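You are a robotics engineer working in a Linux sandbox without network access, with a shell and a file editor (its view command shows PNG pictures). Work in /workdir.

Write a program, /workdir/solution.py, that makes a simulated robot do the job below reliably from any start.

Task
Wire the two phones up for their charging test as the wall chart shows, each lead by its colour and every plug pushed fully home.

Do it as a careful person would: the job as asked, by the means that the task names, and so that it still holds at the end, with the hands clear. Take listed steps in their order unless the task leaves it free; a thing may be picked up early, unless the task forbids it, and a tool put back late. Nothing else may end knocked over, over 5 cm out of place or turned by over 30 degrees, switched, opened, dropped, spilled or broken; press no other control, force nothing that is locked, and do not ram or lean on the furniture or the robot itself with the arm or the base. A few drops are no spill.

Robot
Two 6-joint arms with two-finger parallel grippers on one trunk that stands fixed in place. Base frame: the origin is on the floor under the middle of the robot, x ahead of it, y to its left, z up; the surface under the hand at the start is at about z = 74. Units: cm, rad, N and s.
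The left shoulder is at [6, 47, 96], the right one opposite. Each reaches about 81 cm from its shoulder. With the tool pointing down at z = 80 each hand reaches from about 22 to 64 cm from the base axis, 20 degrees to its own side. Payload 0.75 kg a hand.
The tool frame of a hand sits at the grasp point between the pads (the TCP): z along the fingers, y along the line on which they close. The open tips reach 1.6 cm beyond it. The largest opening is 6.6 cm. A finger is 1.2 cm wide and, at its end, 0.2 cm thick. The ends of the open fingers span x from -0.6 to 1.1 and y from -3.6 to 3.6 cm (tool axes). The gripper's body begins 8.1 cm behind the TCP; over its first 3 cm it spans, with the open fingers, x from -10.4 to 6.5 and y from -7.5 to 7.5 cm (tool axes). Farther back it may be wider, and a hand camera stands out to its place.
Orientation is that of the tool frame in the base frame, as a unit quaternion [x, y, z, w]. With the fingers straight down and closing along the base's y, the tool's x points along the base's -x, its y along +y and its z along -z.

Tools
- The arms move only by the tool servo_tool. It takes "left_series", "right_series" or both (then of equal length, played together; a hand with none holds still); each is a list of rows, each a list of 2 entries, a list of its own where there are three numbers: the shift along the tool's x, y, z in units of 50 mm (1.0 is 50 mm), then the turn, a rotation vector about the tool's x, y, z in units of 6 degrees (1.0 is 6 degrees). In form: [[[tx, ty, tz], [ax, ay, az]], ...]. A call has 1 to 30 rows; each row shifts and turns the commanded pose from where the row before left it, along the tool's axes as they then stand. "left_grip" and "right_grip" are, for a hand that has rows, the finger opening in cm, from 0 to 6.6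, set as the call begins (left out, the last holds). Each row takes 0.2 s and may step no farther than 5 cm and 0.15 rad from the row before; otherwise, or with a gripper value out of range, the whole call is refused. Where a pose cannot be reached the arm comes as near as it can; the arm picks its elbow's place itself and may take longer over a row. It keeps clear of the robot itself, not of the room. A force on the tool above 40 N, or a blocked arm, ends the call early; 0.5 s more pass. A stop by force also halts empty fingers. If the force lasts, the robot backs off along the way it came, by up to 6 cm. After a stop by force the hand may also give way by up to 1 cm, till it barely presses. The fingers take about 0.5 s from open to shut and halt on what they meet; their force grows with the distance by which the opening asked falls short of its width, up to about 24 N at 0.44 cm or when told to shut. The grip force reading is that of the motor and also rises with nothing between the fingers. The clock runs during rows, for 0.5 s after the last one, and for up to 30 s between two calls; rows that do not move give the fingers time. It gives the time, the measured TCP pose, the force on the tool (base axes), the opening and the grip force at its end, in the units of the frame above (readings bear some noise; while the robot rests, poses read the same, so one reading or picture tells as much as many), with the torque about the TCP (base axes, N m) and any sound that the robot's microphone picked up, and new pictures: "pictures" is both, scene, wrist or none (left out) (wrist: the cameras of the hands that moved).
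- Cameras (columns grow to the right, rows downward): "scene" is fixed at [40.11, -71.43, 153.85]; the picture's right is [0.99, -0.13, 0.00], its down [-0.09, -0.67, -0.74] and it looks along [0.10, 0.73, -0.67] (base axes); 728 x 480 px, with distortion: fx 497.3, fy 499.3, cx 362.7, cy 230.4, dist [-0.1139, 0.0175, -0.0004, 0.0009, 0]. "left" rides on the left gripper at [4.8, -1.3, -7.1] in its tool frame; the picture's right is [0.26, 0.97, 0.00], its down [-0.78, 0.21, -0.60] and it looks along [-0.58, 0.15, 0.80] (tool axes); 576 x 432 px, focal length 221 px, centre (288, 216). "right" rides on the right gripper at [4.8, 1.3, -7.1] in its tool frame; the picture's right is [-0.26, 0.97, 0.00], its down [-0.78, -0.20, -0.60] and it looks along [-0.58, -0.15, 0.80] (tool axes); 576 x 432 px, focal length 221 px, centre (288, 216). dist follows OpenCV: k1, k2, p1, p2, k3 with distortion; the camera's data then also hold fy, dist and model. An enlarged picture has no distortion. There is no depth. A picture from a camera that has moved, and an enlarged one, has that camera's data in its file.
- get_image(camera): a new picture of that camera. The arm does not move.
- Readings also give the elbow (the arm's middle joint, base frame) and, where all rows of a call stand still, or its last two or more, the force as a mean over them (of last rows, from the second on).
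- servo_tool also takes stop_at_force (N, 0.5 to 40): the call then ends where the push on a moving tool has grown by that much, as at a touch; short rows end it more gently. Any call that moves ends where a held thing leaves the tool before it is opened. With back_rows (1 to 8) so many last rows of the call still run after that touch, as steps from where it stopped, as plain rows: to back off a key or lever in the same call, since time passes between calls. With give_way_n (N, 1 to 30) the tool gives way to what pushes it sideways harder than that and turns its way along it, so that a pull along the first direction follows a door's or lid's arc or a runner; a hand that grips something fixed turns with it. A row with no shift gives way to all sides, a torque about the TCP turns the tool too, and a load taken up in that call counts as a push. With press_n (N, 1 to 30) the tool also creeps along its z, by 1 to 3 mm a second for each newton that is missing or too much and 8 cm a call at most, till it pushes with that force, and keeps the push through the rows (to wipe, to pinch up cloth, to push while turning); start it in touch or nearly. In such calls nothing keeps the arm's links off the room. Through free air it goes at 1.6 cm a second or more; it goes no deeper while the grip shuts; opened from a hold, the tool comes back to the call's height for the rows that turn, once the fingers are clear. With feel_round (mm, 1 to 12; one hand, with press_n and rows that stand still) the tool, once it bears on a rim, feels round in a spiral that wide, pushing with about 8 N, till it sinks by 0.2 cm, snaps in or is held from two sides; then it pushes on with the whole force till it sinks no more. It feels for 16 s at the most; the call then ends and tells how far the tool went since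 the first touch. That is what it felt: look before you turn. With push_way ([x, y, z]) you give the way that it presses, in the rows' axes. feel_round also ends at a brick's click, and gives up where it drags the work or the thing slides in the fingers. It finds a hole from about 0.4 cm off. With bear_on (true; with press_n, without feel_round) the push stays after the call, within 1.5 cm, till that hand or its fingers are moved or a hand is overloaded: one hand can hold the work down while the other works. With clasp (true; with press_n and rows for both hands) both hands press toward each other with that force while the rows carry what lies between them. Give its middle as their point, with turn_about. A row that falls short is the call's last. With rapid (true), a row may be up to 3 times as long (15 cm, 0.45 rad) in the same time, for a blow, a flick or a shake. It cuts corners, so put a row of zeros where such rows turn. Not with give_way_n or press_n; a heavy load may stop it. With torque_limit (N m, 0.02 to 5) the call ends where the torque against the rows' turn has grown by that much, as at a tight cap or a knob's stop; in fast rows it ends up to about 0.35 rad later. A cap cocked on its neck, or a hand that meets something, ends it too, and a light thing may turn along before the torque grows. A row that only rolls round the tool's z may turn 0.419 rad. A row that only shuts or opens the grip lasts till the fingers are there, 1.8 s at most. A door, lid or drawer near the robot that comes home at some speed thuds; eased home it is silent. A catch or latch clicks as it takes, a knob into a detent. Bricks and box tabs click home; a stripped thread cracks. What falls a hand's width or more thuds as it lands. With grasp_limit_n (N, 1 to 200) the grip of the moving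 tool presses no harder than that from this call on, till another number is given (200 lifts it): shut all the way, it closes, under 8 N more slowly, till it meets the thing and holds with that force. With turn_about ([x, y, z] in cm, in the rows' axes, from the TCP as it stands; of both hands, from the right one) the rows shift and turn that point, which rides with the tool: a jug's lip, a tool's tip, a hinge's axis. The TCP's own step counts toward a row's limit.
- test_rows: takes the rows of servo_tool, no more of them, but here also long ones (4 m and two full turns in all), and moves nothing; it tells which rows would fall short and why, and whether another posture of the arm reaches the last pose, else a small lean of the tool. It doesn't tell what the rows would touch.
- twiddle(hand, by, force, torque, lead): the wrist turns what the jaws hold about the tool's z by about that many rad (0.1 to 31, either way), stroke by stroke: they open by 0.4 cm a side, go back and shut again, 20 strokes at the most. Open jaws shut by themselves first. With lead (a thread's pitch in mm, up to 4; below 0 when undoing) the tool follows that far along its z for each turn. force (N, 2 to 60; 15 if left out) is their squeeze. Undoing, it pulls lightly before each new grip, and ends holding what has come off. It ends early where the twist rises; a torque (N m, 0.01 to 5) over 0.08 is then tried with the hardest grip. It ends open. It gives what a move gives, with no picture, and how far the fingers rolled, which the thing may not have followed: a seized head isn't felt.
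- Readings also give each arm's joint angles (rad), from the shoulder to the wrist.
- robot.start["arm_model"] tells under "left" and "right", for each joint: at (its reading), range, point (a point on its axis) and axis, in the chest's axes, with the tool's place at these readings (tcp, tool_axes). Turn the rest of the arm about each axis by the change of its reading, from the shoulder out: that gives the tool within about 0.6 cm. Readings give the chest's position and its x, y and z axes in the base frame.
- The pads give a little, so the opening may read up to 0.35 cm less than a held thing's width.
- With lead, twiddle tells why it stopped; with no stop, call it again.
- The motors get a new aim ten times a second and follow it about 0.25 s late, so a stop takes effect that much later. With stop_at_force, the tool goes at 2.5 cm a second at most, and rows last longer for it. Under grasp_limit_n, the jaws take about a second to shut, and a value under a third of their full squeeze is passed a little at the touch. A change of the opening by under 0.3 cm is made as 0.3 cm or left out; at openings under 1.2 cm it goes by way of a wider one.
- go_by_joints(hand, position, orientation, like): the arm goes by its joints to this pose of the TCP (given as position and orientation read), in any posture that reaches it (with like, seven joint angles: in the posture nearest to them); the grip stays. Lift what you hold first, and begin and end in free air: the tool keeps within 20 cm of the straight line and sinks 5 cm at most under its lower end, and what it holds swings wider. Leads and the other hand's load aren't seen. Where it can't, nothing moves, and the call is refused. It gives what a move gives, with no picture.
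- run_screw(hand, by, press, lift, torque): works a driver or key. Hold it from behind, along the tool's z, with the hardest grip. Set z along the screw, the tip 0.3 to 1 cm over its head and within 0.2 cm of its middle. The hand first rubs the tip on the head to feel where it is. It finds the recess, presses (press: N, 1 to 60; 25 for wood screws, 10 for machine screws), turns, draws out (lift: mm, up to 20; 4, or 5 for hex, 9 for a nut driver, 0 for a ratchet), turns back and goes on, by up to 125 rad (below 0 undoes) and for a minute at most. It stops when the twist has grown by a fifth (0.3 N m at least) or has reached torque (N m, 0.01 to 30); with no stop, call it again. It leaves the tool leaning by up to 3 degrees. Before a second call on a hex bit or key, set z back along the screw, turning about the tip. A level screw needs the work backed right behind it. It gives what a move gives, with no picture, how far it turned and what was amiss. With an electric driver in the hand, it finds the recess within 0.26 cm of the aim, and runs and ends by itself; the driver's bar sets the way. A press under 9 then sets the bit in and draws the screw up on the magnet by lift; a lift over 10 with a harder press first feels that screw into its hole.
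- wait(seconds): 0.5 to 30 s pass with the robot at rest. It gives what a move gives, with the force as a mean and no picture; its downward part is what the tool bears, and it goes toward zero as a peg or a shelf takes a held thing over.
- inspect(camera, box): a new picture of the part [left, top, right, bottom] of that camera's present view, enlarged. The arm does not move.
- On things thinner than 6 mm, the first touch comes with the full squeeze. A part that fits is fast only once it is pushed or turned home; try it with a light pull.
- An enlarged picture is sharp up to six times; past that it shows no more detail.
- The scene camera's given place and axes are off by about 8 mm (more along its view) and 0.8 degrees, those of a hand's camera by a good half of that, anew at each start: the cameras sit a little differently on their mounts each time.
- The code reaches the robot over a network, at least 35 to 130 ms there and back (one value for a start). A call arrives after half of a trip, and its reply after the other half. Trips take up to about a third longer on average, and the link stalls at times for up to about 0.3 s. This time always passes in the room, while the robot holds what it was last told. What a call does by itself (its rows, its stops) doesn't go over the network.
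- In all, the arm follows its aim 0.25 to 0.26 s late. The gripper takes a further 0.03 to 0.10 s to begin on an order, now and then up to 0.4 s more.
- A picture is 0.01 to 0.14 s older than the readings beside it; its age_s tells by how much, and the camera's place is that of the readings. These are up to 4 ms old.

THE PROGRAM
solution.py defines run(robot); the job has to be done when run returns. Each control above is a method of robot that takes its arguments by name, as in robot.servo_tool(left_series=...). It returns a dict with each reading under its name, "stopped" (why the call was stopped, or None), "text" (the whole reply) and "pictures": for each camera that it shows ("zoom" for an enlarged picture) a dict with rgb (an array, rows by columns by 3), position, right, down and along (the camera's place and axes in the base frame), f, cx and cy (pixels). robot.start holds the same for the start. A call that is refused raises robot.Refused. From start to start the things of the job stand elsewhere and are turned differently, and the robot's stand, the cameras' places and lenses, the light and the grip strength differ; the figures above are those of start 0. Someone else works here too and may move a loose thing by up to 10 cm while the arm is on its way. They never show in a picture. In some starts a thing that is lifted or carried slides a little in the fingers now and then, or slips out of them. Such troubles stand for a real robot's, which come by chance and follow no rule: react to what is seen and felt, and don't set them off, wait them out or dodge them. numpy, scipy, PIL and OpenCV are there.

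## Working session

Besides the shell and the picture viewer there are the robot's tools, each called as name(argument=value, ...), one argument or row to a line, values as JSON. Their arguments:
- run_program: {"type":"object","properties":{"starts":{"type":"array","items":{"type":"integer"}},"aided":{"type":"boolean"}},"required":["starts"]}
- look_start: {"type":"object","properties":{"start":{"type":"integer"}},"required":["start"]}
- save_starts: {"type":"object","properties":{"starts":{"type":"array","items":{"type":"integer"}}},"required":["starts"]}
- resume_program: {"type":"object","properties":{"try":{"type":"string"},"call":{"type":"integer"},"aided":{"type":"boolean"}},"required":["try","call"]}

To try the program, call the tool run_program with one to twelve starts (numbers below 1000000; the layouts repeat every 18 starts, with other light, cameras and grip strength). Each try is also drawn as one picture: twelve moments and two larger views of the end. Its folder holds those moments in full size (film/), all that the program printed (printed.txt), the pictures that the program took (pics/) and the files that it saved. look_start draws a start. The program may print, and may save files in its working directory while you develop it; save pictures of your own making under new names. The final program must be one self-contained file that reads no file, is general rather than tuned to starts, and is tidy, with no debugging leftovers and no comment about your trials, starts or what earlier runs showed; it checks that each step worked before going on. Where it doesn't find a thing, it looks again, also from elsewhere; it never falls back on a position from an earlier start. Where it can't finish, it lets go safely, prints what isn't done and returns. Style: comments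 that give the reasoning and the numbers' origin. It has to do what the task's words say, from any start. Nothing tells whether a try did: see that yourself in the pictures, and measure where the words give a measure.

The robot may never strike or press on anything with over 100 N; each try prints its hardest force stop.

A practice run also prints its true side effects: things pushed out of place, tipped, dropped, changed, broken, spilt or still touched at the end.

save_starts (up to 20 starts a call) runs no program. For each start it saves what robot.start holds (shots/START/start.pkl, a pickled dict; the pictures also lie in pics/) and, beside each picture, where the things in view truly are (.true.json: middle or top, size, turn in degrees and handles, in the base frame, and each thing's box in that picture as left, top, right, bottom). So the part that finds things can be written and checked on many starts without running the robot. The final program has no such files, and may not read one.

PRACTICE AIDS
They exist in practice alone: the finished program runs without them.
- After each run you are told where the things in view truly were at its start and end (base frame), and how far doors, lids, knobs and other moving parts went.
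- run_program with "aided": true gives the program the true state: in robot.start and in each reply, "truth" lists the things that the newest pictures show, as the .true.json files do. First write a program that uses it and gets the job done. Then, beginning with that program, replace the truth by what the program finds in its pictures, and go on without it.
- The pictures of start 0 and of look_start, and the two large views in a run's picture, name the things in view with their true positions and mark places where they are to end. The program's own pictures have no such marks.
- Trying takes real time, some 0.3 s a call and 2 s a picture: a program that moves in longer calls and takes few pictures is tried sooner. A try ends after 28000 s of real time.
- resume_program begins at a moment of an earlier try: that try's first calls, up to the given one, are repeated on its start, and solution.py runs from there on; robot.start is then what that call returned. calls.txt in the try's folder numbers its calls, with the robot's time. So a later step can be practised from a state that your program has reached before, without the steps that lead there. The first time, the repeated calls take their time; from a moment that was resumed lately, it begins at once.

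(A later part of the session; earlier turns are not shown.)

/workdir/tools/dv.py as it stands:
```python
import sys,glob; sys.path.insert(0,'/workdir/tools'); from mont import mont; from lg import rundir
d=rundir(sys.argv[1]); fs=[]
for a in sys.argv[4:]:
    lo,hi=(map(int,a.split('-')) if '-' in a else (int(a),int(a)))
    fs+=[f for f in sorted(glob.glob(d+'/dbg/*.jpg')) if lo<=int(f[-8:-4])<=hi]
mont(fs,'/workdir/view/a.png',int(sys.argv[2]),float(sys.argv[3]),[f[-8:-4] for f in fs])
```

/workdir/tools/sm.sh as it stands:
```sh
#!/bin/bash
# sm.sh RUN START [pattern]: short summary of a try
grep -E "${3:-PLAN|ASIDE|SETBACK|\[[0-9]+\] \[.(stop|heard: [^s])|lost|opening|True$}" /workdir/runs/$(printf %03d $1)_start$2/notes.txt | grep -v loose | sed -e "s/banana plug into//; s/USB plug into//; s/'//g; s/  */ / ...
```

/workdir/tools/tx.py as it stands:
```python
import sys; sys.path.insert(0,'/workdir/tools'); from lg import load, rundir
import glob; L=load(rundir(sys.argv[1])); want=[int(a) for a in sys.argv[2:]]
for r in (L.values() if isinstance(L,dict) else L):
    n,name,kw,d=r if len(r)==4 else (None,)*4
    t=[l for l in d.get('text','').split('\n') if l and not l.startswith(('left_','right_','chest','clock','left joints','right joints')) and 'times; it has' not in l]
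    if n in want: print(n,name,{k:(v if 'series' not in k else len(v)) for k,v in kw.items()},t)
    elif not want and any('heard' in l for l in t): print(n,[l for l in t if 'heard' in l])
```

```bash
cd /workdir && cat src/30_shapes.py | sed -n 1,110p; cat tools/dev.py; python3 tools/dv.py 41.39 4 0.5 185 188 274 723 736 749 583 586
```

```text
# ---------------------------------------------------------------------------
# The shapes of the fingers, plugs and devices. The sizes were measured by
# fitting these same shapes to enlarged pictures from several sides.
# ---------------------------------------------------------------------------

TABLE = 74.0
CORD_WIDTH = 0.4
CORD_LENGTH = 37.0  # between the plugs' sleeves

# A finger in tool axes, y counted outward from the pad. Its end is an edge
# along x; from there it widens and leans outward up to a round knuckle.
FINGER_NEAR, FINGER_FAR = (0.78, 0.0, 1.6), (-0.19, -0.01, 1.59)
FINGER_OUTER, FINGER_BACK, FINGER_SIDE = (0.78, 0.23, 1.6), (-2.66, 0.69, -5.21), (1.82, 2.43, -3.51)
FINGER_BLADE = [FINGER_NEAR, FINGER_FAR, FINGER_OUTER, (-0.19, 0.23, 1.59), FINGER_BACK, FINGER_SIDE,
                (2.12, 0.65, -3.41), (-2.66, 2.6, -5.21)]
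FINGER_KNUCKLE = [(x, y, z) for y in (0.78, 2.55) for x, z in
                  [(-2.7, -8.0), (-2.7, -5.3), *((1.6 + 1.23 * np.sin(angle), 1.23 * np.cos(angle) - 5.17)
                                                 for angle in np.linspace(0, np.pi, 9))]]


def hull(corners):
    """The face planes of a convex solid."""
    return np.unique(ConvexHull(corners).equations.round(6), axis=0)


def box_solid(low, high):
    return np.c_[np.vstack([np.eye(3), -np.eye(3)]), np.r_[np.negative(high), low]]


FINGER_SOLIDS = {side: [hull(np.multiply(corners, (1, side, 1))) for corners in (FINGER_BLADE, FINGER_KNUCKLE)]
                 for side in (-1, 1)}


def finger_outline(opening):
    """The straight edges of both fingers near their ends, in tool axes."""
    pieces = []
    for side in (-1, 1):
        for start, end, count, span in ((FINGER_OUTER, FINGER_SIDE, 14, (0.04, 0.6)),
                                        (FINGER_FAR, FINGER_NEAR, 6, (0.2, 0.8)),
                                        (FINGER_BACK, FINGER_FAR, 18, (0.35, 0.96))):
            start, end = (np.multiply(np.add(p, (0, opening / 2, 0)), (1, side, 1)) for p in (start, end))
            piece = line(start, end, count, DARKER, "finger", span)
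            piece.tangents = piece.tangents * -side
            pieces.append(piece)
    return sum(pieces[1:], pieces[0])


def rounded_section(x, width, height, radius):
    angles = (np.repeat(np.arange(4), 4) + np.tile(np.linspace(0, 1, 4), 4)) * np.pi / 2
    corners = np.repeat([(1, 1), (-1, 1), (-1, -1), (1, -1)], 4, axis=0)
    middle = corners * (width / 2 - radius, height / 2 - radius)
    return np.c_[np.full(16, x), middle + radius * np.c_[np.cos(angles), np.sin(angles)]]


class PlugShape:
    """A plug: a rounded body, a metal tip before it and a sleeve on the cord behind.

    Its frame lies in the middle of the shoulder, which meets the device when
    the plug is home; x points to the tip and y along the body's width.
    """

    SLEEVE = 0.9
    BEVEL = 0.04

    def __init__(self, name, length, width, height, radius, tip, tip_width, tip_height):
        self.name, self.length, self.width, self.height, self.tip = name, length, width, height, tip
        self.round = tip_width == tip_height
        edge = self.BEVEL
        body = [rounded_section(x, width - 2 * less, height - 2 * less, radius - less)
                for x, less in ((0, edge), (-edge, 0), (edge - length, 0), (-length, edge))]
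        metal = [rounded_section(x, tip_width - less, tip_height - less,
                                 0.499 * (tip_width - less) if self.round else 0.01)
                 for x, less in ((0, 0), (tip - 0.2, 0), (tip, 0.45 * tip_height))]
        sleeve = [rounded_section(x, size, size, 0.499 * size)
                  for x, size in ((-length, 0.73), (-length - self.SLEEVE, 0.53))]
        self.corners = {"body": np.vstack(body), "tip": np.vstack(metal), "sleeve": np.vstack(sleeve)}
        self.solids = {part: hull(corners) for part, corners in self.corners.items()}
        # Between the top and the back. It is bevelled, and so it serves to find the plug but not to measure it.
        flat = width / 2 - radius
        self.rim = line((-length, -flat, height / 2), (-length, flat, height / 2), 14, 0.0, "rim")
        self.box = spots((-length - self.SLEEVE, tip), (-width / 2, width / 2), (-height / 2, height / 2))

    def outline(self, view, where, weights):
        """The silhouette of body and sleeve. The metal mirrors its surroundings and is left out."""
        pieces = []
        for part in ("body", "sleeve"):
            corners = self.corners[part]
            pixels = view.pixels(carry(where, corners))
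            ring = cv2.convexHull(pixels.astype(np.float32), returnPoints=False)[::-1, 0]
            if len(ring) < 3:
                continue
            # Points evenly spaced round the silhouette, as the picture shows it.
            ring = np.r_[ring, ring[0]]
            run = np.r_[0, np.cumsum(np.linalg.norm(np.diff(pixels[ring], axis=0), axis=1) + 1e-6)]
            places = np.linspace(0, run[-1], 90 if part == "body" else 36, endpoint=False)
            index = np.searchsorted(run, places, side="right") - 1
            start, end = corners[ring[index]], corners[ring[index + 1]]
            points = start + ((places - run[index]) / np.diff(run)[index])[:, None] * (end - start)
            far = view.eye + 200.0 * unit(carry(where, points) - view.eye)
            other = self.solids["sleeve" if part == "body" else "body"]
            keep = ~view.behind(far, other, where, 0.03) & ~view.behind(far, self.cord(), where)
            keep &= ~view.behind(carry(where, points), self.solids["tip"], where, -0.02)
            names = np.where(points[:, 0] > -0.1, "shoulder", part)
            pieces.append(Outline(points, unit(end - start), weights, names)[keep])
        return sum(pieces, Outline([], (1, 0, 0), weights, "body"))

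    def cord(self):
        """Face planes of the first centimetre of cord behind the sleeve."""
        back, half = self.length + self.SLEEVE, CORD_WIDTH / 2 + 0.01
        return box_solid((-back - 1.0, -half, -half), (-back, half, half))

# ---- dev only ----
import pickle, sys
np.set_printoptions(precision=2, suppress=True, linewidth=170)
class Log:
    def __init__(self,robot):
        global ROBOT; ROBOT=self
        self.r=robot; self.start=robot.start; self.Refused=robot.Refused
        self.f=open('log.pkl','wb'); self.n=0; self.truth={}
        self._put('start',{},robot.start)
    def _put(self,name,kw,rep):
        d={k:v for k,v in rep.items() if k!='pictures'}
        if rep.get('truth'): self.truth=rep['truth']
        d['pictures']={c:{a:(b if a!='rgb' else cv2.imencode('.png',b)[1]) for a,b in p.items()} for c,p in (rep.get('pictures') or {}).items()}
        for p in (rep.get('pictures') or {}).values(): p['call']=self.n
        pickle.dump((self.n,name,kw,d),self.f); self.f.flush()
    def __getattr__(self,name):
        def call(**kw):
            dump_state(self.n)
            rep=getattr(self.r,name)(**kw); self.n+=1; self._put(name,kw,rep)
            odd=[l for l in rep.get('text','').split('\n') if l and not l.startswith(('left_','right_','chest','clock','left joints','right joints')) and 'times; it has' not in l and name=='servo_tool']
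            odd=[l[:110] for l in odd if not l.startswith('stops so far')]
            if odd and LOGF: print(f'   [{self.n}]',odd,file=LOGF,flush=True)
            return rep
        return call
_vinit=View.__init__
def _vi(self,picture,*a):
    _vinit(self,picture,*a); self.call=picture.get('call',-1)
View.__init__=_vi
def draw(view,outline,where,im=None):
    im=view.rgb.astype('u1').copy() if im is None else im
    if not len(outline.points): return im
    px,nr=normals_in(view,carry(where,outline.points),outline.tangents@where[:3,:3].T)
    ok=view.inside(px)
    if not ok.any(): return im
    off,found=find_edges(view,px[ok],nr[ok],outline.weights[ok],2.5)
    for u,o,f in zip(px[ok],off,found):
        cv2.circle(im,(int(u[0]*16),int(u[1]*16)),18,(0,255,255) if f and abs(o)<1.2 else (255,0,255),-1,cv2.LINE_AA,4)
    return im
_fit=fit_outline
DRAWN={}
def fit_outline(view,outline_of,*a,**k):
    f=_fit(view,outline_of,*a,**k); f.dbg=([view],outline_of); return f
def keep(f,tag=''):
    views,outline_of=f.dbg
    for v in views:
        im=DRAWN[v.call]=draw(v,outline_of(v,f.pose),f.pose,DRAWN.get(v.call)); 
        import os; os.makedirs('dbg',exist_ok=True); cv2.imwrite(f'dbg/{v.call:04d}.jpg',im[...,::-1],[1,92])
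def six(T):
    t=twist(T); return f'{t[:3]} {np.degrees(t[3:]).round(1)}'
def resumed(robot,run):
    """dev: make a resumed robot.start look like a full start"""
    import glob
    first=pickle.load(open(glob.glob(f'/workdir/runs/{run:03d}_*')[0]+'/log.pkl','rb'))[3]
    for p in first['pictures'].values(): p['rgb']=cv2.imdecode(p['rgb'],1)
    now=dict(robot.start); robot=Log(robot); robot.start=first
    arms={h:Arm(robot,h) for h in('left','right')}
    for h,a in arms.items(): a.calibrate(first['pictures'][h]); a.read(now); a.aim=a.tool
    return robot,arms
LOGF=None; ROBOT=None
def note(arm,*a):
    global LOGF
    LOGF=LOGF or open('notes.txt','w')
    print(ROBOT.n if ROBOT else 0,arm.side[0].upper() if arm else '-',*[round(x,2) if isinstance(x,float) else x for x in a],file=LOGF,flush=True)
def finish(robot):
    robot.get_image(camera='scene')

JOB=None; STATEF=None
_jinit=Job.__init__
def _ji(self,robot):
    global JOB
    _jinit(self,robot); JOB=self
Job.__init__=_ji
def dump_state(n,path='states.pkl'):
    global STATEF
    if JOB is None: return
    STATEF=STATEF or open(path,'wb')
    pickle.dump((n,[dict({k:v for k,v in h.__dict__.items() if k not in('robot','chain','reply','twin','devices')},offsets=h.chain.offsets) for h in JOB.hands],
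        [(e.home,e.roll,e.hand and e.hand.side,e.pitch,e.moves,e.snagged) for e in JOB.ends],[(d.pose,d.sure) for d in JOB.devices]),STATEF); STATEF.flush()
def set_state(job,st):
    hs,es,ds=st
    for h,s in zip(job.hands,hs): h.__dict__.update(s); h.chain.offsets=s['offsets']
    for e,o in zip(job.ends,es): e.home,e.roll,side,e.pitch,e.moves,e.snagged=o; e.hand=side and job.hands[side=='right']
    for d,o in zip(job.devices,ds): d.pose,d.sure=o
    job.calibrated=True
def note_sightings(job,sightings):
    pickle.dump([(h.side,d.name,*r) for h,d,*r in sightings],open('sightings.pkl','wb'))
def resume_job(robot,run,call):
    import glob
    d=glob.glob(f'/workdir/runs/{run}')[0]
    first=pickle.load(open(d+'/log.pkl','rb'))[3]
    for p in first['pictures'].values(): p['rgb']=cv2.imdecode(p['rgb'],1)
    now=dict(robot.start); robot=Log(robot); robot.start=first
    job=Job(robot); f=open(d+'/states.pkl','rb')
    while True:
        n,*st=pickle.load(f)
        if n==call: break
    set_state(job,st)
    for h in job.hands: h.read(now)
    return robot,job
def tr(robot,*keys):
    return [(t['name'][:11],t['centre'],t.get('yaw'),t.get('tilt')) for t in robot.truth if any(k in t['name'] for k in keys) and 'lead' not in t['name']]
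```

View /workdir/view/a.png

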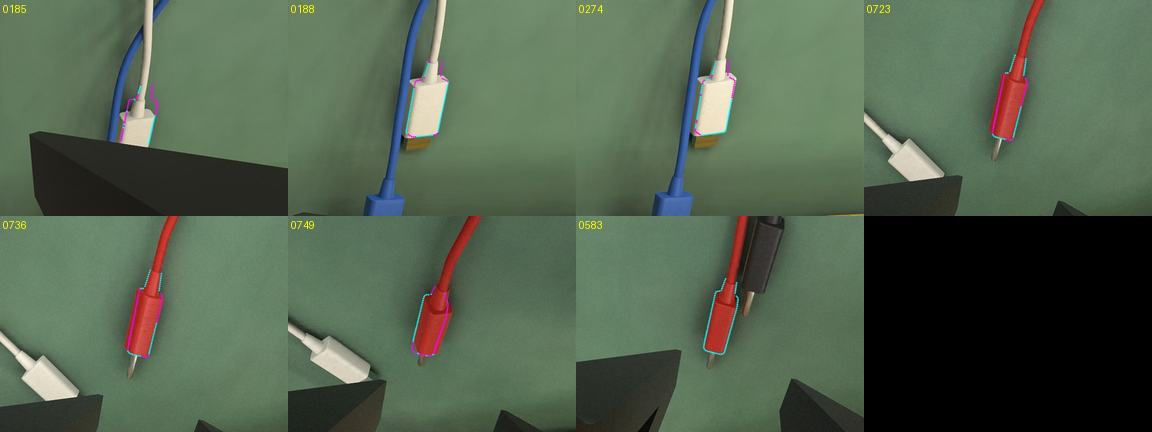

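```bash
cd /workdir && cat tools/t_lying3.py; sed -n 1,93p src/10_geom.py | grep -n -A14 'def turned'; grep -E 'loose|OPTIONS' runs/041_start39/notes.txt | sed -n 1,40p | cut -c1-170
```

```text
"""t_lying3.py RUNFOLDER...: all logged views of lying plugs again; prints setbacks, poor views and jumps"""
exec(open('/workdir/tools/t_held2.py').read().split("if __name__")[0])
import re
devs=[Device(n) for n in ('supply','meter','holder')]; ends=wall_chart(*devs); tot=0
for r in sys.argv[1:]:
    L=load('runs/'+r); ST=states(r); last=-9
    for l in open(f'runs/{r}/notes.txt'):
        m=re.search(r'(PLAN|ASIDE|DRAW) (\w+) (\w+)',l)
        if m: e=[x for x in ends if x.colour==m.group(2) and x.shape is SH[m.group(3)]][0]
        m=re.search(r'^(\d+) (.) plug \[',l)
        if not m: continue
        n=int(m.group(1)); k=int(m.group(2)=='R'); h0=ST[n-1][0][k]
        v=View(getpic(L,n),h0['tool'],h0['mount'],h0['opening']); h=mkhand(v)
        x=[float(x) for x in re.findall(r'-?\d+\.\d*',l.split(' plug ')[1])[:10]]; P=untwist(np.r_[x[:3],np.radians(x[3:6])])
        first=n-last>2; last=n; guess=upright(*(P[:3,3]-x[6:9]),heading(P)); tot+=1
        try: Q=h.see_plug(e,guess,not first); res='none' if Q is None else ''
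        except Setback: res='SETBACK'
        d=np.linalg.norm((LAST[0].pose-P)[:3,3])
        if res or d>.4: print(r,n,first,e.colour,e.shape.name,res,round(LAST[0].share,2),LAST[0].count,'was',x[9],'jump',round(d,2),flush=True)
print(tot)
64:def turned(where, step, count, axis="z", about=(0, 0, 0)):
65-    """A pose, and then the same turned about one of its axes by up to `count` steps (degrees) to either side."""
66-    return [where @ pose(about) @ turn(axis, k * step) @ pose(np.negative(about))
67-            for k in sorted(range(-count, count + 1), key=abs)]
68-
69-
70-def nearest(points, others):
71-    """For each point, how far off the nearest of the others is, seen from above."""
72-    return np.linalg.norm(points[..., None, :2] - others[:, :2], axis=-1).min(-1)
73-
74-
75-def hand_axes(pitch):
76-    """Tool axes with the fingers pointing along +x, `pitch` degrees downward."""
77-    return turn("y", 90.0 + pitch)
78-
49 R loose black banana [38.83 27.51 74.01] [0.7 0.7 0.1] [0.97] 95 False False True
50 R loose blue small USB [43.98 -9.34 74.22] [2.4 1.  0.7] [1.0, 0.4] 101 False False True
51 R loose blue wide USB [43.87 -1.37 74.58] [-1.  -0.6  0.1] [0.57, 1.0] 101 False False True
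52 R loose red banana [46.38 21.74 74.48] [  0.1  -0.1 -14.3] [1.0] 102 True False True
53 R loose red banana [44.35 14.02 74.39] [  0.2  -0.2 -14.5] [0.99] 101 True False True
54 R loose white wide USB [ 41.58 -14.11  74.69] [-0.3 -0.5 -5.9] [0.46, 1.0] 103 False False True
55 R loose white small USB [ 40.8  -22.03  74.66] [ 0.3 -0.5 -5.8] [1.0, 0.39] 102 False False True
55 R OPTIONS [('blue', 'meter', 0)]
104 R loose black banana [38.74 27.19 74.18] [-1.8 -0.  -0.1] [0.96] 96 False False True
105 R loose blue small USB [ 44.42 -10.12  74.44] [ -0.5   0.4 -27.2] [1.0, 0.42] 102 False False True
106 R loose red banana [46.39 21.8  74.38] [ -0.4  -0.  -13.9] [0.98] 100 True False True
107 R loose red banana [44.37 13.94 74.46] [  1.4  -0.3 -14.1] [1.0] 103 True False True
108 R loose white wide USB [ 41.84 -14.14  74.72] [ 0.8 -0.5 -5.4] [0.49, 1.0] 104 False False True
109 R loose white small USB [ 41.09 -22.13  74.61] [-0.2  0.2 -5.6] [1.0, 0.39] 101 False False True
109 R OPTIONS [('white', 'meter', 0)]
128 R loose blue small USB [44.55 -9.95 74.56] [ -0.5   0.5 -27.2] [1.0, 0.41] 102 False False True
129 R loose red banana [46.51 21.97 74.5 ] [ -0.5  -0.2 -14.1] [0.99] 101 True False True
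130 R loose red banana [44.5  14.11 74.56] [  1.3  -0.6 -14.2] [0.98] 101 True False True
131 R loose white wide USB [ 41.95 -14.    74.84] [ 0.6 -0.5 -5.7] [0.5, 1.0] 104 False False True
132 R loose white small USB [ 41.21 -21.97  74.67] [ 0.1  0.2 -5.6] [1.0, 0.37] 100 False False True
132 R OPTIONS [('white', 'meter', 0)]
149 R loose black banana [38.83 27.31 74.22] [-1.5  0.2  0.2] [0.96] 96 False False True
150 R loose blue small USB [ 44.54 -10.06  74.53] [ -0.4   0.5 -27.5] [1.0, 0.42] 102 False False True
151 R loose red banana [46.49 21.89 74.46] [ -0.5   0.  -13.8] [0.99] 101 True False True
152 R loose red banana [44.48 14.05 74.5 ] [  1.1  -0.2 -14. ] [0.99] 102 True False True
153 R loose white small USB [ 41.09 -22.2   74.82] [  1.   -0.6 -35.9] [1.0, 0.37] 96 False False True
154 R loose white wide USB [38.08  3.86 74.87] [-1.9 -0.1 23.3] [0.73, 0.94] 96 False False True
154 R OPTIONS [('white', 'meter', 0)]
180 R loose black banana [38.82 27.39 74.14] [ 1.6  0.4 -0.2] [0.98] 98 False False True
181 R loose blue small USB [ 44.25 -10.07  74.39] [  1.1  -0.1 -27.8] [1.0, 0.42] 101 False False True
182 R loose red banana [46.39 21.74 74.5 ] [  0.   -0.2 -14.5] [1.0] 102 True False True
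183 R loose red banana [44.37 14.04 74.41] [  0.   -0.  -14.4] [0.99] 101 True False True
184 R loose white small USB [ 40.36 -22.36  74.65] [ -1.2   0.5 -64.1] [1.0, 0.4] 97 False False True
185 R loose white small USB [47.54  3.76 76.31] [-0.3  0.1  3.2] [0.36, 0.33] 28 True False True
188 R loose white small USB [48.37  3.32 77.62] [-2.4  2.   5. ] [0.71, 0.42] 70 True False True
188 R OPTIONS []
192 L loose black banana [38.77 35.03 74.32] [ 0.6 -0.7 -0.7] [0.97] 96 False False True
193 L loose black banana [38.68 27.03 74.09] [ 7.8 -0.7  0.1] [0.87] 88 False False True
194 L loose blue small USB [ 44.45 -10.19  74.34] [  1.6  -1.4 -26.9] [1.0, 0.37] 94 False False True
195 L loose red banana [44.34 13.83 74.5 ] [ -0.    0.4 -14.5] [1.0] 102 False False True
```

```bash
cd /workdir && bash tools/sm.sh 41 520 'INJECT|SETBACK|MISS|stop|pop|lost|opening|thud|no plug|RESYNC|PLAN|ASIDE|DRAW|SEATED' | cut -c1-200 | head -150
```

```text
55 L ASIDE blue wide meter OUT B [40.33 -4.4 74.48] [ 0. 0. -22.1] [43. 8. 74.48] [ 0. 0. -10.1] 64 False
65 L INJECT drop aside
79 R PLAN blue wide meter OUT B 0.75 right 58 0 0.81
136 L PLAN red meter PLUS 0.69 left 64 0 0.92
148 L INJECT drop at lookout
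 [149] [heard: thud]
150 L opening 0.0
152 L SETBACK red meter PLUS the plug is not in the fingers
167 L PLAN red supply PLUS 0.95 left 52 0 0.95
179 L INJECT slide
211 L PLAN black meter MINUS 0.91 left 58 0 0.91
211 L INJECT plug
272 R PLAN white wide meter OUT A 0.42 right 46 0 0.93
330 L ASIDE black supply MINUS [43.59 21.05 74.55] [ 0. 0. 64.1] [41. 23. 74.55] [0. 0. 0.9] 82 True
338 L no plug
340 L no plug
342 L SETBACK black supply MINUS the plug has been pushed aside
363 L PLAN black supply MINUS 0.64 left 40 0 0.95
368 L no plug
370 L no plug
375 L INJECT device
376 - socket lost 0.08 10
380 L SETBACK black supply MINUS the device is not where it was
401 L PLAN red meter PLUS 0.0 None 0 0 0.92
401 L DRAW red meter PLUS [48.74 1.3 74.55] [ 0. 0. -21.6] [-5.2 0. 1.21] [ 0. 146. 0.]
426 R ASIDE white small holder white phone [ 44.01 -25.07 74.41] [ 0. 0. -54.8] [ 44. -32. 74.41] [ 0. 0. -6.7] 64 False
445 R PLAN blue small holder blue phone 0.98 right 58 0 0.97
496 L PLAN black supply MINUS 0.95 left 52 0 0.95
512 L INJECT drop before socket
515 L opening 0.0
518 L SETBACK black supply MINUS the plug is not in the fingers
538 L PLAN black supply MINUS 0.95 left 52 0 0.95
543 L no plug
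545 L no plug
546 L opening 1.2
548 L SETBACK black supply MINUS a cord is caught in the fingers
567 L ASIDE red meter PLUS [ 38.6 -11.71 74.55] [ 0. 0. -77.3] [39. 6. 74.55] [ 0. 0. -10.1] 64 True
597 L PLAN red meter PLUS 0.92 left 58 0 0.92
605 L opening 1.06
607 L SETBACK red meter PLUS a cord is caught in the fingers
624 R ASIDE white small holder white phone [ 38.77 -13.35 74.41] [ 0. 0. -49.7] [ 43. -16. 74.41] [ 0. 0. -6.9] 82 True
645 R PLAN white small holder white phone 0.98 right 58 0 0.97
689 L ASIDE red meter PLUS [37.44 1.81 74.55] [ 0. 0. 66.6] [39. 6. 74.55] [ 0. 0. -10.1] 82 True
691 L no plug
691 L SETBACK red meter PLUS the plug is not where it was
707 R DRAW red meter PLUS [37.41 1.9 74.55] [ 0. 0. 66.9] [-5.2 0. 1.21] [ 0. 146. 0.]
710 R no plug
713 R opening 0.45
715 L SETBACK red meter PLUS a cord is caught in the fingers
732 L ASIDE red meter PLUS [37.3 1.69 74.55] [ 0. 0. 66.9] [39. 6. 74.55] [ 0. 0. -10.1] 82 True
 [747] [heard: pop]
755 L PLAN red meter PLUS 0.92 left 58 0 0.92
761 L no plug
804 L ASIDE black supply MINUS [47.22 24.02 74.55] [ 0. 0. 30.4] [42. 24. 74.55] [0. 0. 0.7] 64 True
822 L PLAN black supply MINUS 0.95 left 52 0 0.95
826 L no plug
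828 L no plug
834 L INJECT slide
862 L SEATED red meter PLUS [ 0. 0.01 -0. ] [ 0.2 -0.3 0.2] 1.0 58 (0.99, 148)
866 L SEATED black meter MINUS [-0.02 0.03 -0.01] [ 1.3 -0.2 0.6] 0.97 56 (0.97, 114)
870 L SEATED red supply PLUS [ 0.08 0.01 -0.03] [-0.6 -0.4 0. ] 0.91 60 (0.99, 97)
874 L SEATED black supply MINUS [ 0.1 0.05 -0.01] [2.8 0. 1. ] 0.91 53 (0.99, 93)
879 R SEATED blue small holder blue phone [-0.03 0.01 0.01] [ 0.5 -0.3 -0.9] 1.0 59 (1.0, 59)
883 R SEATED white small holder white phone [ 0.18 0.03 -0. ] [-0.9 -0. 11.5] 0.2 11 (0.88, 56)
887 R SEATED white small holder white phone [ 0.22 -0.02 0.01] [-0.9 0.7 -0.9] 0.18 11 (0.92, 56)
891 R SEATED blue wide meter OUT B [ 0.04 -0. 0.03] [ 0.4 -3.2 1.3] 1.0 91 (1.0, 66)
895 R SEATED white wide meter OUT A [-0.07 0.03 0.08] [ 0.1 -2.6 -0.2] 1.0 90 (1.0, 108)
899 R PLAN white small holder white phone 0.0 None 0 0 0.97
899 L SETBACK white small holder white phone the plug cannot be reached
908 R PLAN white small holder white phone 0.0 None 0 0 0.97
908 R DRAW white small holder white phone [50.12 -8.74 74.41] [ 0. 0. -27.1] [-8.8 0. 1.36] [ 0. 146. 0.]
 [915] [heard: pop]
921 R PLAN white small holder white phone 0.0 None 0 0 0.97
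921 R DRAW white small holder white phone [45.4 -6.46 74.41] [ 0. 0. -10.3] [-4.8 0. 1.36] [ 0. 146. 0.]
934 R PLAN white small holder white phone 0.98 right 58 0 0.97
973 R SEATED blue small holder blue phone [-0.06 0. 0.01] [ 0.9 -0.6 -0.8] 0.98 57 (0.98, 56)
977 R SEATED white small holder white phone [-0.01 0. 0.01] [ 0.1 0.7 -1.1] 1.0 59 (0.88, 59)
981 R SEATED blue wide meter OUT B [-0.2 -0.07 -0. ] [-0.8 -5.5 -1.1] 0.32 30 (1.0, 72)
985 R SEATED blue wide meter OUT B [-0.29 -0.05 -0.01] [ 0.3 12.5 0.3] 0.33 28 (1.0, 80)
989 R SEATED white wide meter OUT A [-0.05 0.03 0.07] [-0.1 -3. -0.2] 1.0 91 (1.0, 136)
994 L SEATED red meter PLUS [ 0.01 -0. -0.01] [-0.4 -0.4 0.2] 0.97 63 (0.99, 143)
998 L SEATED black meter MINUS [-0.02 0.02 -0.01] [ 1. -0.3 0.4] 0.97 57 (0.97, 112)
1002 L SEATED red supply PLUS [ 0.08 -0. -0.03] [-0.4 -0.4 0.1] 0.92 60 (0.99, 99)
1006 L SEATED black supply MINUS [ 0.08 0.04 -0.01] [ 2.1 -0.1 0.9] 0.97 56 (0.99, 97)
1011 R ASIDE blue wide meter OUT B [41.35 -6.03 74.48] [ 0. 0. 125.5] [ 39. -16. 74.48] [ 0. 0. -10.2] 82 True
1027 R PLAN blue wide meter OUT B 0.81 right 46 0 0.81
1030 L SETBACK blue wide meter OUT B the arm was held up on its way to the plug
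1040 R PLAN blue wide meter OUT B 0.79 right 46 0 0.79
1043 L SETBACK blue wide meter OUT B the arm was held up on its way to the plug
1053 R DRAW blue wide meter OUT B [ 42.12 -14.34 74.48] [ 0. 0. -0.4] [-5.1 0. 1.28] [ 0. 146. 0.]
1065 R PLAN blue wide meter OUT B 0.79 right 46 0 0.79
1068 L SETBACK blue wide meter OUT B the arm was held up on its way to the plug
1078 R PLAN blue wide meter OUT B 0.79 right 46 0 0.79
1081 L SETBACK blue wide meter OUT B the arm was held up on its way to the plug
1091 R DRAW blue wide meter OUT B [ 36.94 -13.06 74.48] [ 0. 0. 25.9] [-5.1 0. 1.28] [ 0. 146. 0.]
1107 R PLAN blue wide meter OUT B 0.4 right 76 0 0.79
1160 R SEATED blue small holder blue phone [-0.06 0.01 0.01] [ 1.4 -0. -1.2] 0.98 57 (0.98, 56)
1164 R SEATED white small holder white phone [-0. 0.01 0. ] [-0.1 -0.6 -1.7] 1.0 57 (0.87, 53)
1168 R SEATED blue wide meter OUT B [0.04 0.04 0.03] [-1.4 -3.8 0.2] 1.0 93 (1.0, 80)
1172 R SEATED white wide meter OUT A [-0.05 0.03 0.07] [ 0. -3.3 -0.2] 1.0 88 (1.0, 114)
1177 L SEATED red meter PLUS [ 0.01 -0. -0.01] [-0.9 -0.4 0.3] 0.97 63 (0.99, 147)
1181 L SEATED black meter MINUS [-0.02 0.02 -0.01] [ 0.2 -0.2 0.4] 0.95 63 (0.98, 112)
1185 L SEATED red supply PLUS [ 0.08 -0. -0.03] [-0.4 -0.4 0.1] 0.91 60 (1.0, 100)
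1189 L SEATED black supply MINUS [ 0.08 0.04 -0.01] [ 1.7 -0.1 1. ] 0.97 56 (0.99, 98)
```

```bash
cd /workdir && cat src/40_arm.py; awk '$1>=1027 && $1<=1045 || /\[10[234][0-9]\]/' runs/041_start520/notes.txt | grep -v loose | cut -c1-220; python3 tools/tx.py 41.520 1028 1029 1030 2>&1 | cut -c1-260 | head -60
```

```text
# ---------------------------------------------------------------------------
# The arms.
# ---------------------------------------------------------------------------

JOINTS = [0, 1, 3, 4, 5, 6]  # the third of the seven readings belongs to no joint
FULL_OPEN = 6.6
STILL = [[0.0, 0.0, 0.0], [0.0, 0.0, 0.0]]
# N m per rad: force readings against the joints' lag, with the tool held fast.
STIFFNESS = np.array([77.0, 210.0, 160.0, 50.0, 95.0, 12.0])
# Friction leaves a joint 5 to 15 mrad behind its command. A run-up of three
# times that is sure to take up the lag from one side.
RUN_UP = np.array([0.02, 0.045, 0.045, 0.02, 0.025, 0.025])


def camera_pose(picture):
    axes = np.column_stack([picture["right"], picture["down"], picture["along"]])
    return pose(picture["position"], Rotation.from_matrix(axes).as_matrix())


class Chain:
    """An arm's kinematics, from robot.start["arm_model"]."""

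    def __init__(self, start, side):
        model = start["arm_model"][side]
        chest = pose(start["chest position"], np.transpose(start["chest axes"]))
        self.at = np.array(model["at"])[JOINTS]
        self.limits = np.array(model["range"])[JOINTS]
        self.points = carry(chest, model["point"])[JOINTS]
        self.axes = unit(np.array(model["axis"])[JOINTS] @ chest[:3, :3].T)
        self.tool = chest @ pose(model["tcp"], Rotation.from_matrix(np.transpose(model["tool_axes"])).as_matrix())
        self.offsets = np.zeros(6)  # how far each joint is truly turned beyond its reading

    def forward(self, angles):
        """The tool's pose at these joint readings, and how it shifts and turns (base axes) with each joint."""
        turns = Rotation.from_rotvec(self.axes * (angles + self.offsets - self.at)[:, None]).as_matrix()
        moved, points, axes = np.eye(4), [], []
        for point, axis, matrix in zip(self.points, self.axes, turns):
            points.append(carry(moved, point))
            axes.append(moved[:3, :3] @ axis)
            moved = moved @ pose(point - matrix @ point, matrix)
        tool = moved @ self.tool
        return tool, np.vstack([np.cross(axes, tool[:3, 3] - np.array(points)).T, np.transpose(axes)])

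    def slant(self, angles):
        """The tool's true pose in the frame that the robot tells for it, which knows nothing of the offsets."""
        return inverse(self.forward(angles - self.offsets)[0]) @ self.forward(angles)[0]

    def solve(self, target, angles):
        """Joint angles near `angles` that give the target, or None."""
        scale = np.array([1, 1, 1, 20, 20, 20.0])  # a radian counts like the hand's length
        for _ in range(40):
            tool, rates = self.forward(angles)
            miss = difference(tool, target) * scale
            if np.abs(miss).max() < 0.005:
                return angles
            rates = rates * scale[:, None]
            step = np.linalg.solve(rates.T @ rates + 0.02 * np.eye(6), rates.T @ miss)
            angles = angles + step * min(1.0, 0.3 / np.abs(step).max())
        return None

    def posture(self, target, near):
        """Joint angles for the target with the wrist bent as at the start, or None.

        The same pose can be had with the forearm spun half round and the
        wrist bent the other way. Keeping to one of the two, the wrist never
        has to pass through straight, where the arm cannot follow.
        """
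        angles = self.solve(target, near)
        if angles is None:
            return None
        if angles[4] < 0:
            angles = angles * (1, 1, 1, 1, -1, 1) + (0, 0, 0, np.pi, 0, np.pi)
        return self.solve(target, (angles + np.pi) % (2 * np.pi) - np.pi)

    def ease(self, angles):
        """1 well off the joints' limits, the stretched elbow and the straight wrist; 0 or less at them."""
        if angles is None:
            return 0.0
        room = np.minimum(angles - self.limits[:, 0], self.limits[:, 1] - angles).min()
        return min(1.0, (room - 0.05) / 0.25, (angles[2] - 0.3) / 0.5, (angles[4] - 0.1) / 0.3)

    def glide(self, start, end, step):
        """Poses between two postures: the TCP goes straight, and the wrist's joints turn evenly."""
        first, last = (self.forward(angles)[0][:3, 3] for angles in (start, end))
        count = int(np.ceil(max(np.linalg.norm(last - first) / step, np.abs(end - start).max() / 0.16)))
        freedom = np.array([1, 1, 1, 0.02, 0.02, 0])
        poses = []
        for share in np.arange(1, count) / max(count, 1):
            angles = start + share * (end - start)
            for _ in range(3):
                tool, rates = self.forward(angles)
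                rates = rates[:3] * freedom
                miss = first + share * (last - first) - tool[:3, 3]
                angles = angles + freedom * (rates.T @ np.linalg.solve(rates @ rates.T + np.eye(3), miss))
            poses.append(self.forward(angles)[0])
        return poses


def difference(start, end):
    """Shift and turn from one pose to another, in base axes."""
    return np.r_[end[:3, 3] - start[:3, 3], Rotation.from_matrix(end[:3, :3] @ start[:3, :3].T).as_rotvec()]


def displaced(start, six):
    return pose(start[:3, 3] + six[:3], Rotation.from_rotvec(six[3:]).as_matrix() @ start[:3, :3])


def route(start, targets, step, angle=0.14):
    """Poses on the straight ways from target to target, at most `step` cm and `angle` rad apart."""
    poses = [start]
    for target in targets:
        last, way = poses[-1], difference(poses[-1], target)
        count = int(np.ceil(max(np.linalg.norm(way[:3]) / step, np.linalg.norm(way[3:]) / angle, 1)))
        poses += [displaced(last, way * (k + 1) / count) for k in range(count)]
    return poses[1:]


class Arm:
    """One arm with its camera.

    `tool` is the measured pose and `aim` the commanded one, both set right for
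    the joints' offsets. `told` and `sent` are the same as the robot has them.
    """

    def __init__(self, robot, side):
        self.robot, self.side = robot, side
        self.chain = Chain(robot.start, side)
        self.read(robot.start)
        self.assume(self.tool)
        self.told_mount = inverse(self.told) @ camera_pose(robot.start["pictures"][side])
        self.mount = self.told_mount
        self.twin = None  # the other arm
        self.sounds = []

    def read(self, reply):
        side = self.side
        self.angles = np.array(reply[side + "_joint angles"])[JOINTS]
        self.told = pose(reply[side + "_position"], Rotation.from_quat(reply[side + "_orientation"]).as_matrix())
        self.tool = self.told @ self.chain.slant(self.angles)
        self.load = np.r_[reply.get(side + "_mean force", reply[side + "_wrist_force"]), reply[side + "_torque"]]
        self.opening = reply[side + "_grip_width"]

    def assume(self, aim):
        """Take this pose, close to the tool's, to be the commanded one."""
        self.aim, self.sent = aim, aim @ inverse(self.chain.slant(self.angles))

    def set_offsets(self, offsets):
        self.chain.offsets = offsets
        slant = self.chain.slant(self.angles)
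        self.tool, self.aim = self.told @ slant, self.sent @ slant

    def as_told(self, poses):
        """A run of true poses as they have to be commanded."""
        angles = self.angles
        for target in poses:
            solved = self.chain.solve(target, angles)
            angles = angles if solved is None else solved
            yield target @ inverse(self.chain.slant(angles))

    def play(self, poses, grip=None, rest=0):
        """Command these poses, and then `rest` rows that stand still. True if it ran to its end."""
        rows, last = [], self.sent
        for target in route(last, self.as_told(poses), 4.8, 0.148):
            step = twist(inverse(last) @ target)
            rows.append([(step[:3] / 5.0).tolist(), (np.degrees(step[3:]) / 6.0).tolist()])
            last = target
        rows += [STILL] * rest
        options = {} if grip is None else {self.side + "_grip": float(grip)}
        for first in range(0, len(rows), 30):
            try:
                reply = self.robot.servo_tool(**{self.side + "_series": rows[first:first + 30]}, **options)
            except self.robot.Refused as refusal:
                raise Setback(f"a move was refused ({refusal})") from refusal
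            self.read(reply)
            self.twin.read(reply)
            self.sounds += [text for text in reply["text"].splitlines() if text.startswith("heard")]
            if reply["stopped"] or "out of reach" in reply["text"]:
                # A stop makes both arms forget their aims.
                for arm in (self, self.twin) if reply["stopped"] else (self,):
                    arm.assume(arm.tool)
                return False
        self.aim, self.sent = [self.aim, *poses][-1], last
        # In free air the tool stays within 3 cm of its aim. If not, the reckoning of the aim has slipped.
        if np.linalg.norm(self.load[:3]) < 7 and np.linalg.norm(difference(self.tool, self.aim)[:3]) > 3.0:
            pulling = self.sprung(self.tool, -self.load)
            if np.linalg.norm(difference(pulling, self.aim)[:3]) > 3.0:
                note(self, "RESYNC", difference(pulling, self.aim)[:3])  #dev
                self.assume(pulling)
        return True

    def move(self, *targets, step=1.5, **options):
        """Short straight moves, `step` cm a row."""
        return self.play(route(self.aim, targets, step), **options)

    def travel(self, *targets, step=3.5, **options):
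        """Long moves through free air, in which the hand may turn a lot."""
        poses, angles = [], self.chain.solve(self.aim, self.angles)
        for target in targets:
            goal = self.chain.posture(target, self.angles if angles is None else angles)
            if angles is None or goal is None:
                poses += route((poses or [self.aim])[-1], [target], step)
            else:
                poses += self.chain.glide(angles, goal, step) + [target]
            angles = goal
        return self.play(poses, **options)

    def joints_for(self, target):
        angles = self.chain.solve(target, self.angles)
        if angles is None:
            raise Setback("the place is out of reach")
        return angles

    def arrive(self, aim, way, distance):
        """Come to `aim` along the direction `way`, from `distance` cm before it.

        Each joint comes briskly and always from the same side. Its lag is then
        the same each time, to a millimetre at the tool, and so an error that
        was seen after one arrival can be taken off the next aim. Joints that
        the way itself hardly turns get a run-up, which is over by halfway.
        """
        angles = self.joints_for(aim)
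        travel = np.linalg.solve(self.chain.forward(angles)[1], np.r_[way * distance, 0, 0, 0])
        extra = np.sign(travel + 0.002) * np.maximum(RUN_UP - 0.6 * np.abs(travel), 0)
        poses = [self.chain.forward(angles - travel * left - extra * run_up)[0]
                 for left, run_up in ((1, 1), (1, 1), (0.8, 0.5), (0.6, 0.1), (0.4, 0), (0.2, 0))]
        return self.move(*poses, aim, step=2.5, rest=3)

    def sprung(self, aim, wrench):
        """The aim at which the soft joints press with `wrench` (N, N m) more than at `aim`.

        A plain step ahead would press mostly along the arm, not along the step.
        """
        angles = self.chain.solve(aim, self.angles)
        if angles is None:
            raise Setback("the place is out of reach")
        torques = self.chain.forward(self.angles)[1].T @ (wrench * (0.01, 0.01, 0.01, 1, 1, 1))
        return self.chain.forward(angles + torques / STIFFNESS)[0]

    def wrench(self, point, force):
        """A force at a point, as force and torque about the TCP."""
        return np.r_[force, np.cross(point - self.tool[:3, 3], force) / 100.0]

    def relax(self):
        """Stop pressing, so that the hand does not spring when it comes free."""
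        for _ in range(3):
            if np.linalg.norm(self.load[:3]) > 5:
                self.move(self.sprung(self.aim, self.load), rest=2)

    def view_of(self, picture):
        told = camera_pose(picture) @ inverse(self.told_mount)
        return View(picture, told @ self.chain.slant(self.angles), self.mount, self.opening)

    def look(self):
        return self.view_of(self.robot.get_image(camera=self.side)["pictures"][self.side])

    def look_at(self, points, margin=0.0):
        """An enlarged picture that holds these points, and `margin` cm round them."""
        whole = self.robot.start["pictures"][self.side]
        view = View(whole, self.tool, self.mount, self.opening)
        points = np.reshape(points, (-1, 3))
        pixels = view.pixels(points)
        border = margin * view.f / np.linalg.norm(points - view.eye, axis=1).min()
        zoom = np.clip(np.min(view.size / (np.ptp(pixels, axis=0) + 2 * border + 1)), 1.0, 6.0)
        if zoom < 1.1:
            return self.look()
        half = np.ceil(view.size[0] / zoom / 8) * np.array([4, 3])
        middle = np.round(np.clip((pixels.min(0) + pixels.max(0)) / 2, half, view.size - half))
        box = [int(value) for value in np.r_[middle - half, middle + half]]
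        return self.view_of(self.robot.inspect(camera=self.side, box=box)["pictures"]["zoom"])

    def find_mount(self, picture):
        """Find where the camera truly sits, from the fingers in its picture."""
        view = View(picture, np.eye(4), self.told_mount, self.opening)
        outline = finger_outline(self.opening)
        # The mount is off by some millimetres: try shifts of up to 1.3 cm, then fit.
        steps = np.arange(-1.3, 1.31, 0.1)
        shifts = np.stack(np.meshgrid(steps, steps, steps[::2]), -1).reshape(-1, 1, 3)
        pixels, normals = normals_in(view, outline.points + shifts, outline.tangents)
        level = np.log(cv2.GaussianBlur(view.rgb.mean(2), (0, 0), 1.5) + 10)
        contrast = sample(level, pixels + 2.5 * normals) - sample(level, pixels - 2.5 * normals)
        best = pose(shifts[np.clip(contrast, -0.5, 0.5).sum(1).argmax(), 0])
        fit = fit_outline(view, lambda *_: outline, best, spread(0.5, 0.35), 0.25)
        self.mount = inverse(fit.pose) @ self.told_mount


1027 R OPTIONS [('blue', 'meter', 0)]
1027 R PLAN blue wide USB plug into meter OUT B 0.81 right 46 0 0.81
1029 R plug [ 42.1  -14.07  74.91] [40.   2.2 -1.9] off [0.04 0.27 0.43] 1.0 82
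   [1030] ['right hand out of reach, approached as far as the arm can: row 4 (row 4: joint 6 at its end (1 is at the shoul']
1030 L SETBACK blue wide USB plug into meter OUT B the arm was held up on its way to the plug
1033 - spot meter [51.78  2.32 73.71] [ 0.3  0.4 -9.4] 1.0 149
1033 - spot holder [ 54.66 -22.95  74.07] [ 0.3  1.1 -6.8] 0.91 138
1036 - spot supply [51.61 20.87 74.09] [-0.1 -0.4  1. ] 1.0 146
1040 R OPTIONS [('blue', 'meter', 0)]
1040 R PLAN blue wide USB plug into meter OUT B 0.79 right 46 0 0.79
1042 R plug [ 42.13 -14.09  74.91] [40.   2.2 -1.9] off [0.02 0.22 0.43] 1.0 81
   [1043] ['right hand out of reach, approached as far as the arm can: row 4 (row 4: joint 6 at its end (1 is at the shoul']
1043 L SETBACK blue wide USB plug into meter OUT B the arm was held up on its way to the plug
1028 servo_tool {'right_series': 17, 'right_grip': 3.5} []
1029 inspect {'camera': 'right', 'box': [184, 30, 360, 162]} []
1030 servo_tool {'right_series': 13} ['right hand out of reach, approached as far as the arm can: row 4 (row 4: joint 6 at its end (1 is at the shoulder); short by 0.6 cm and 0.07 rad)']
```

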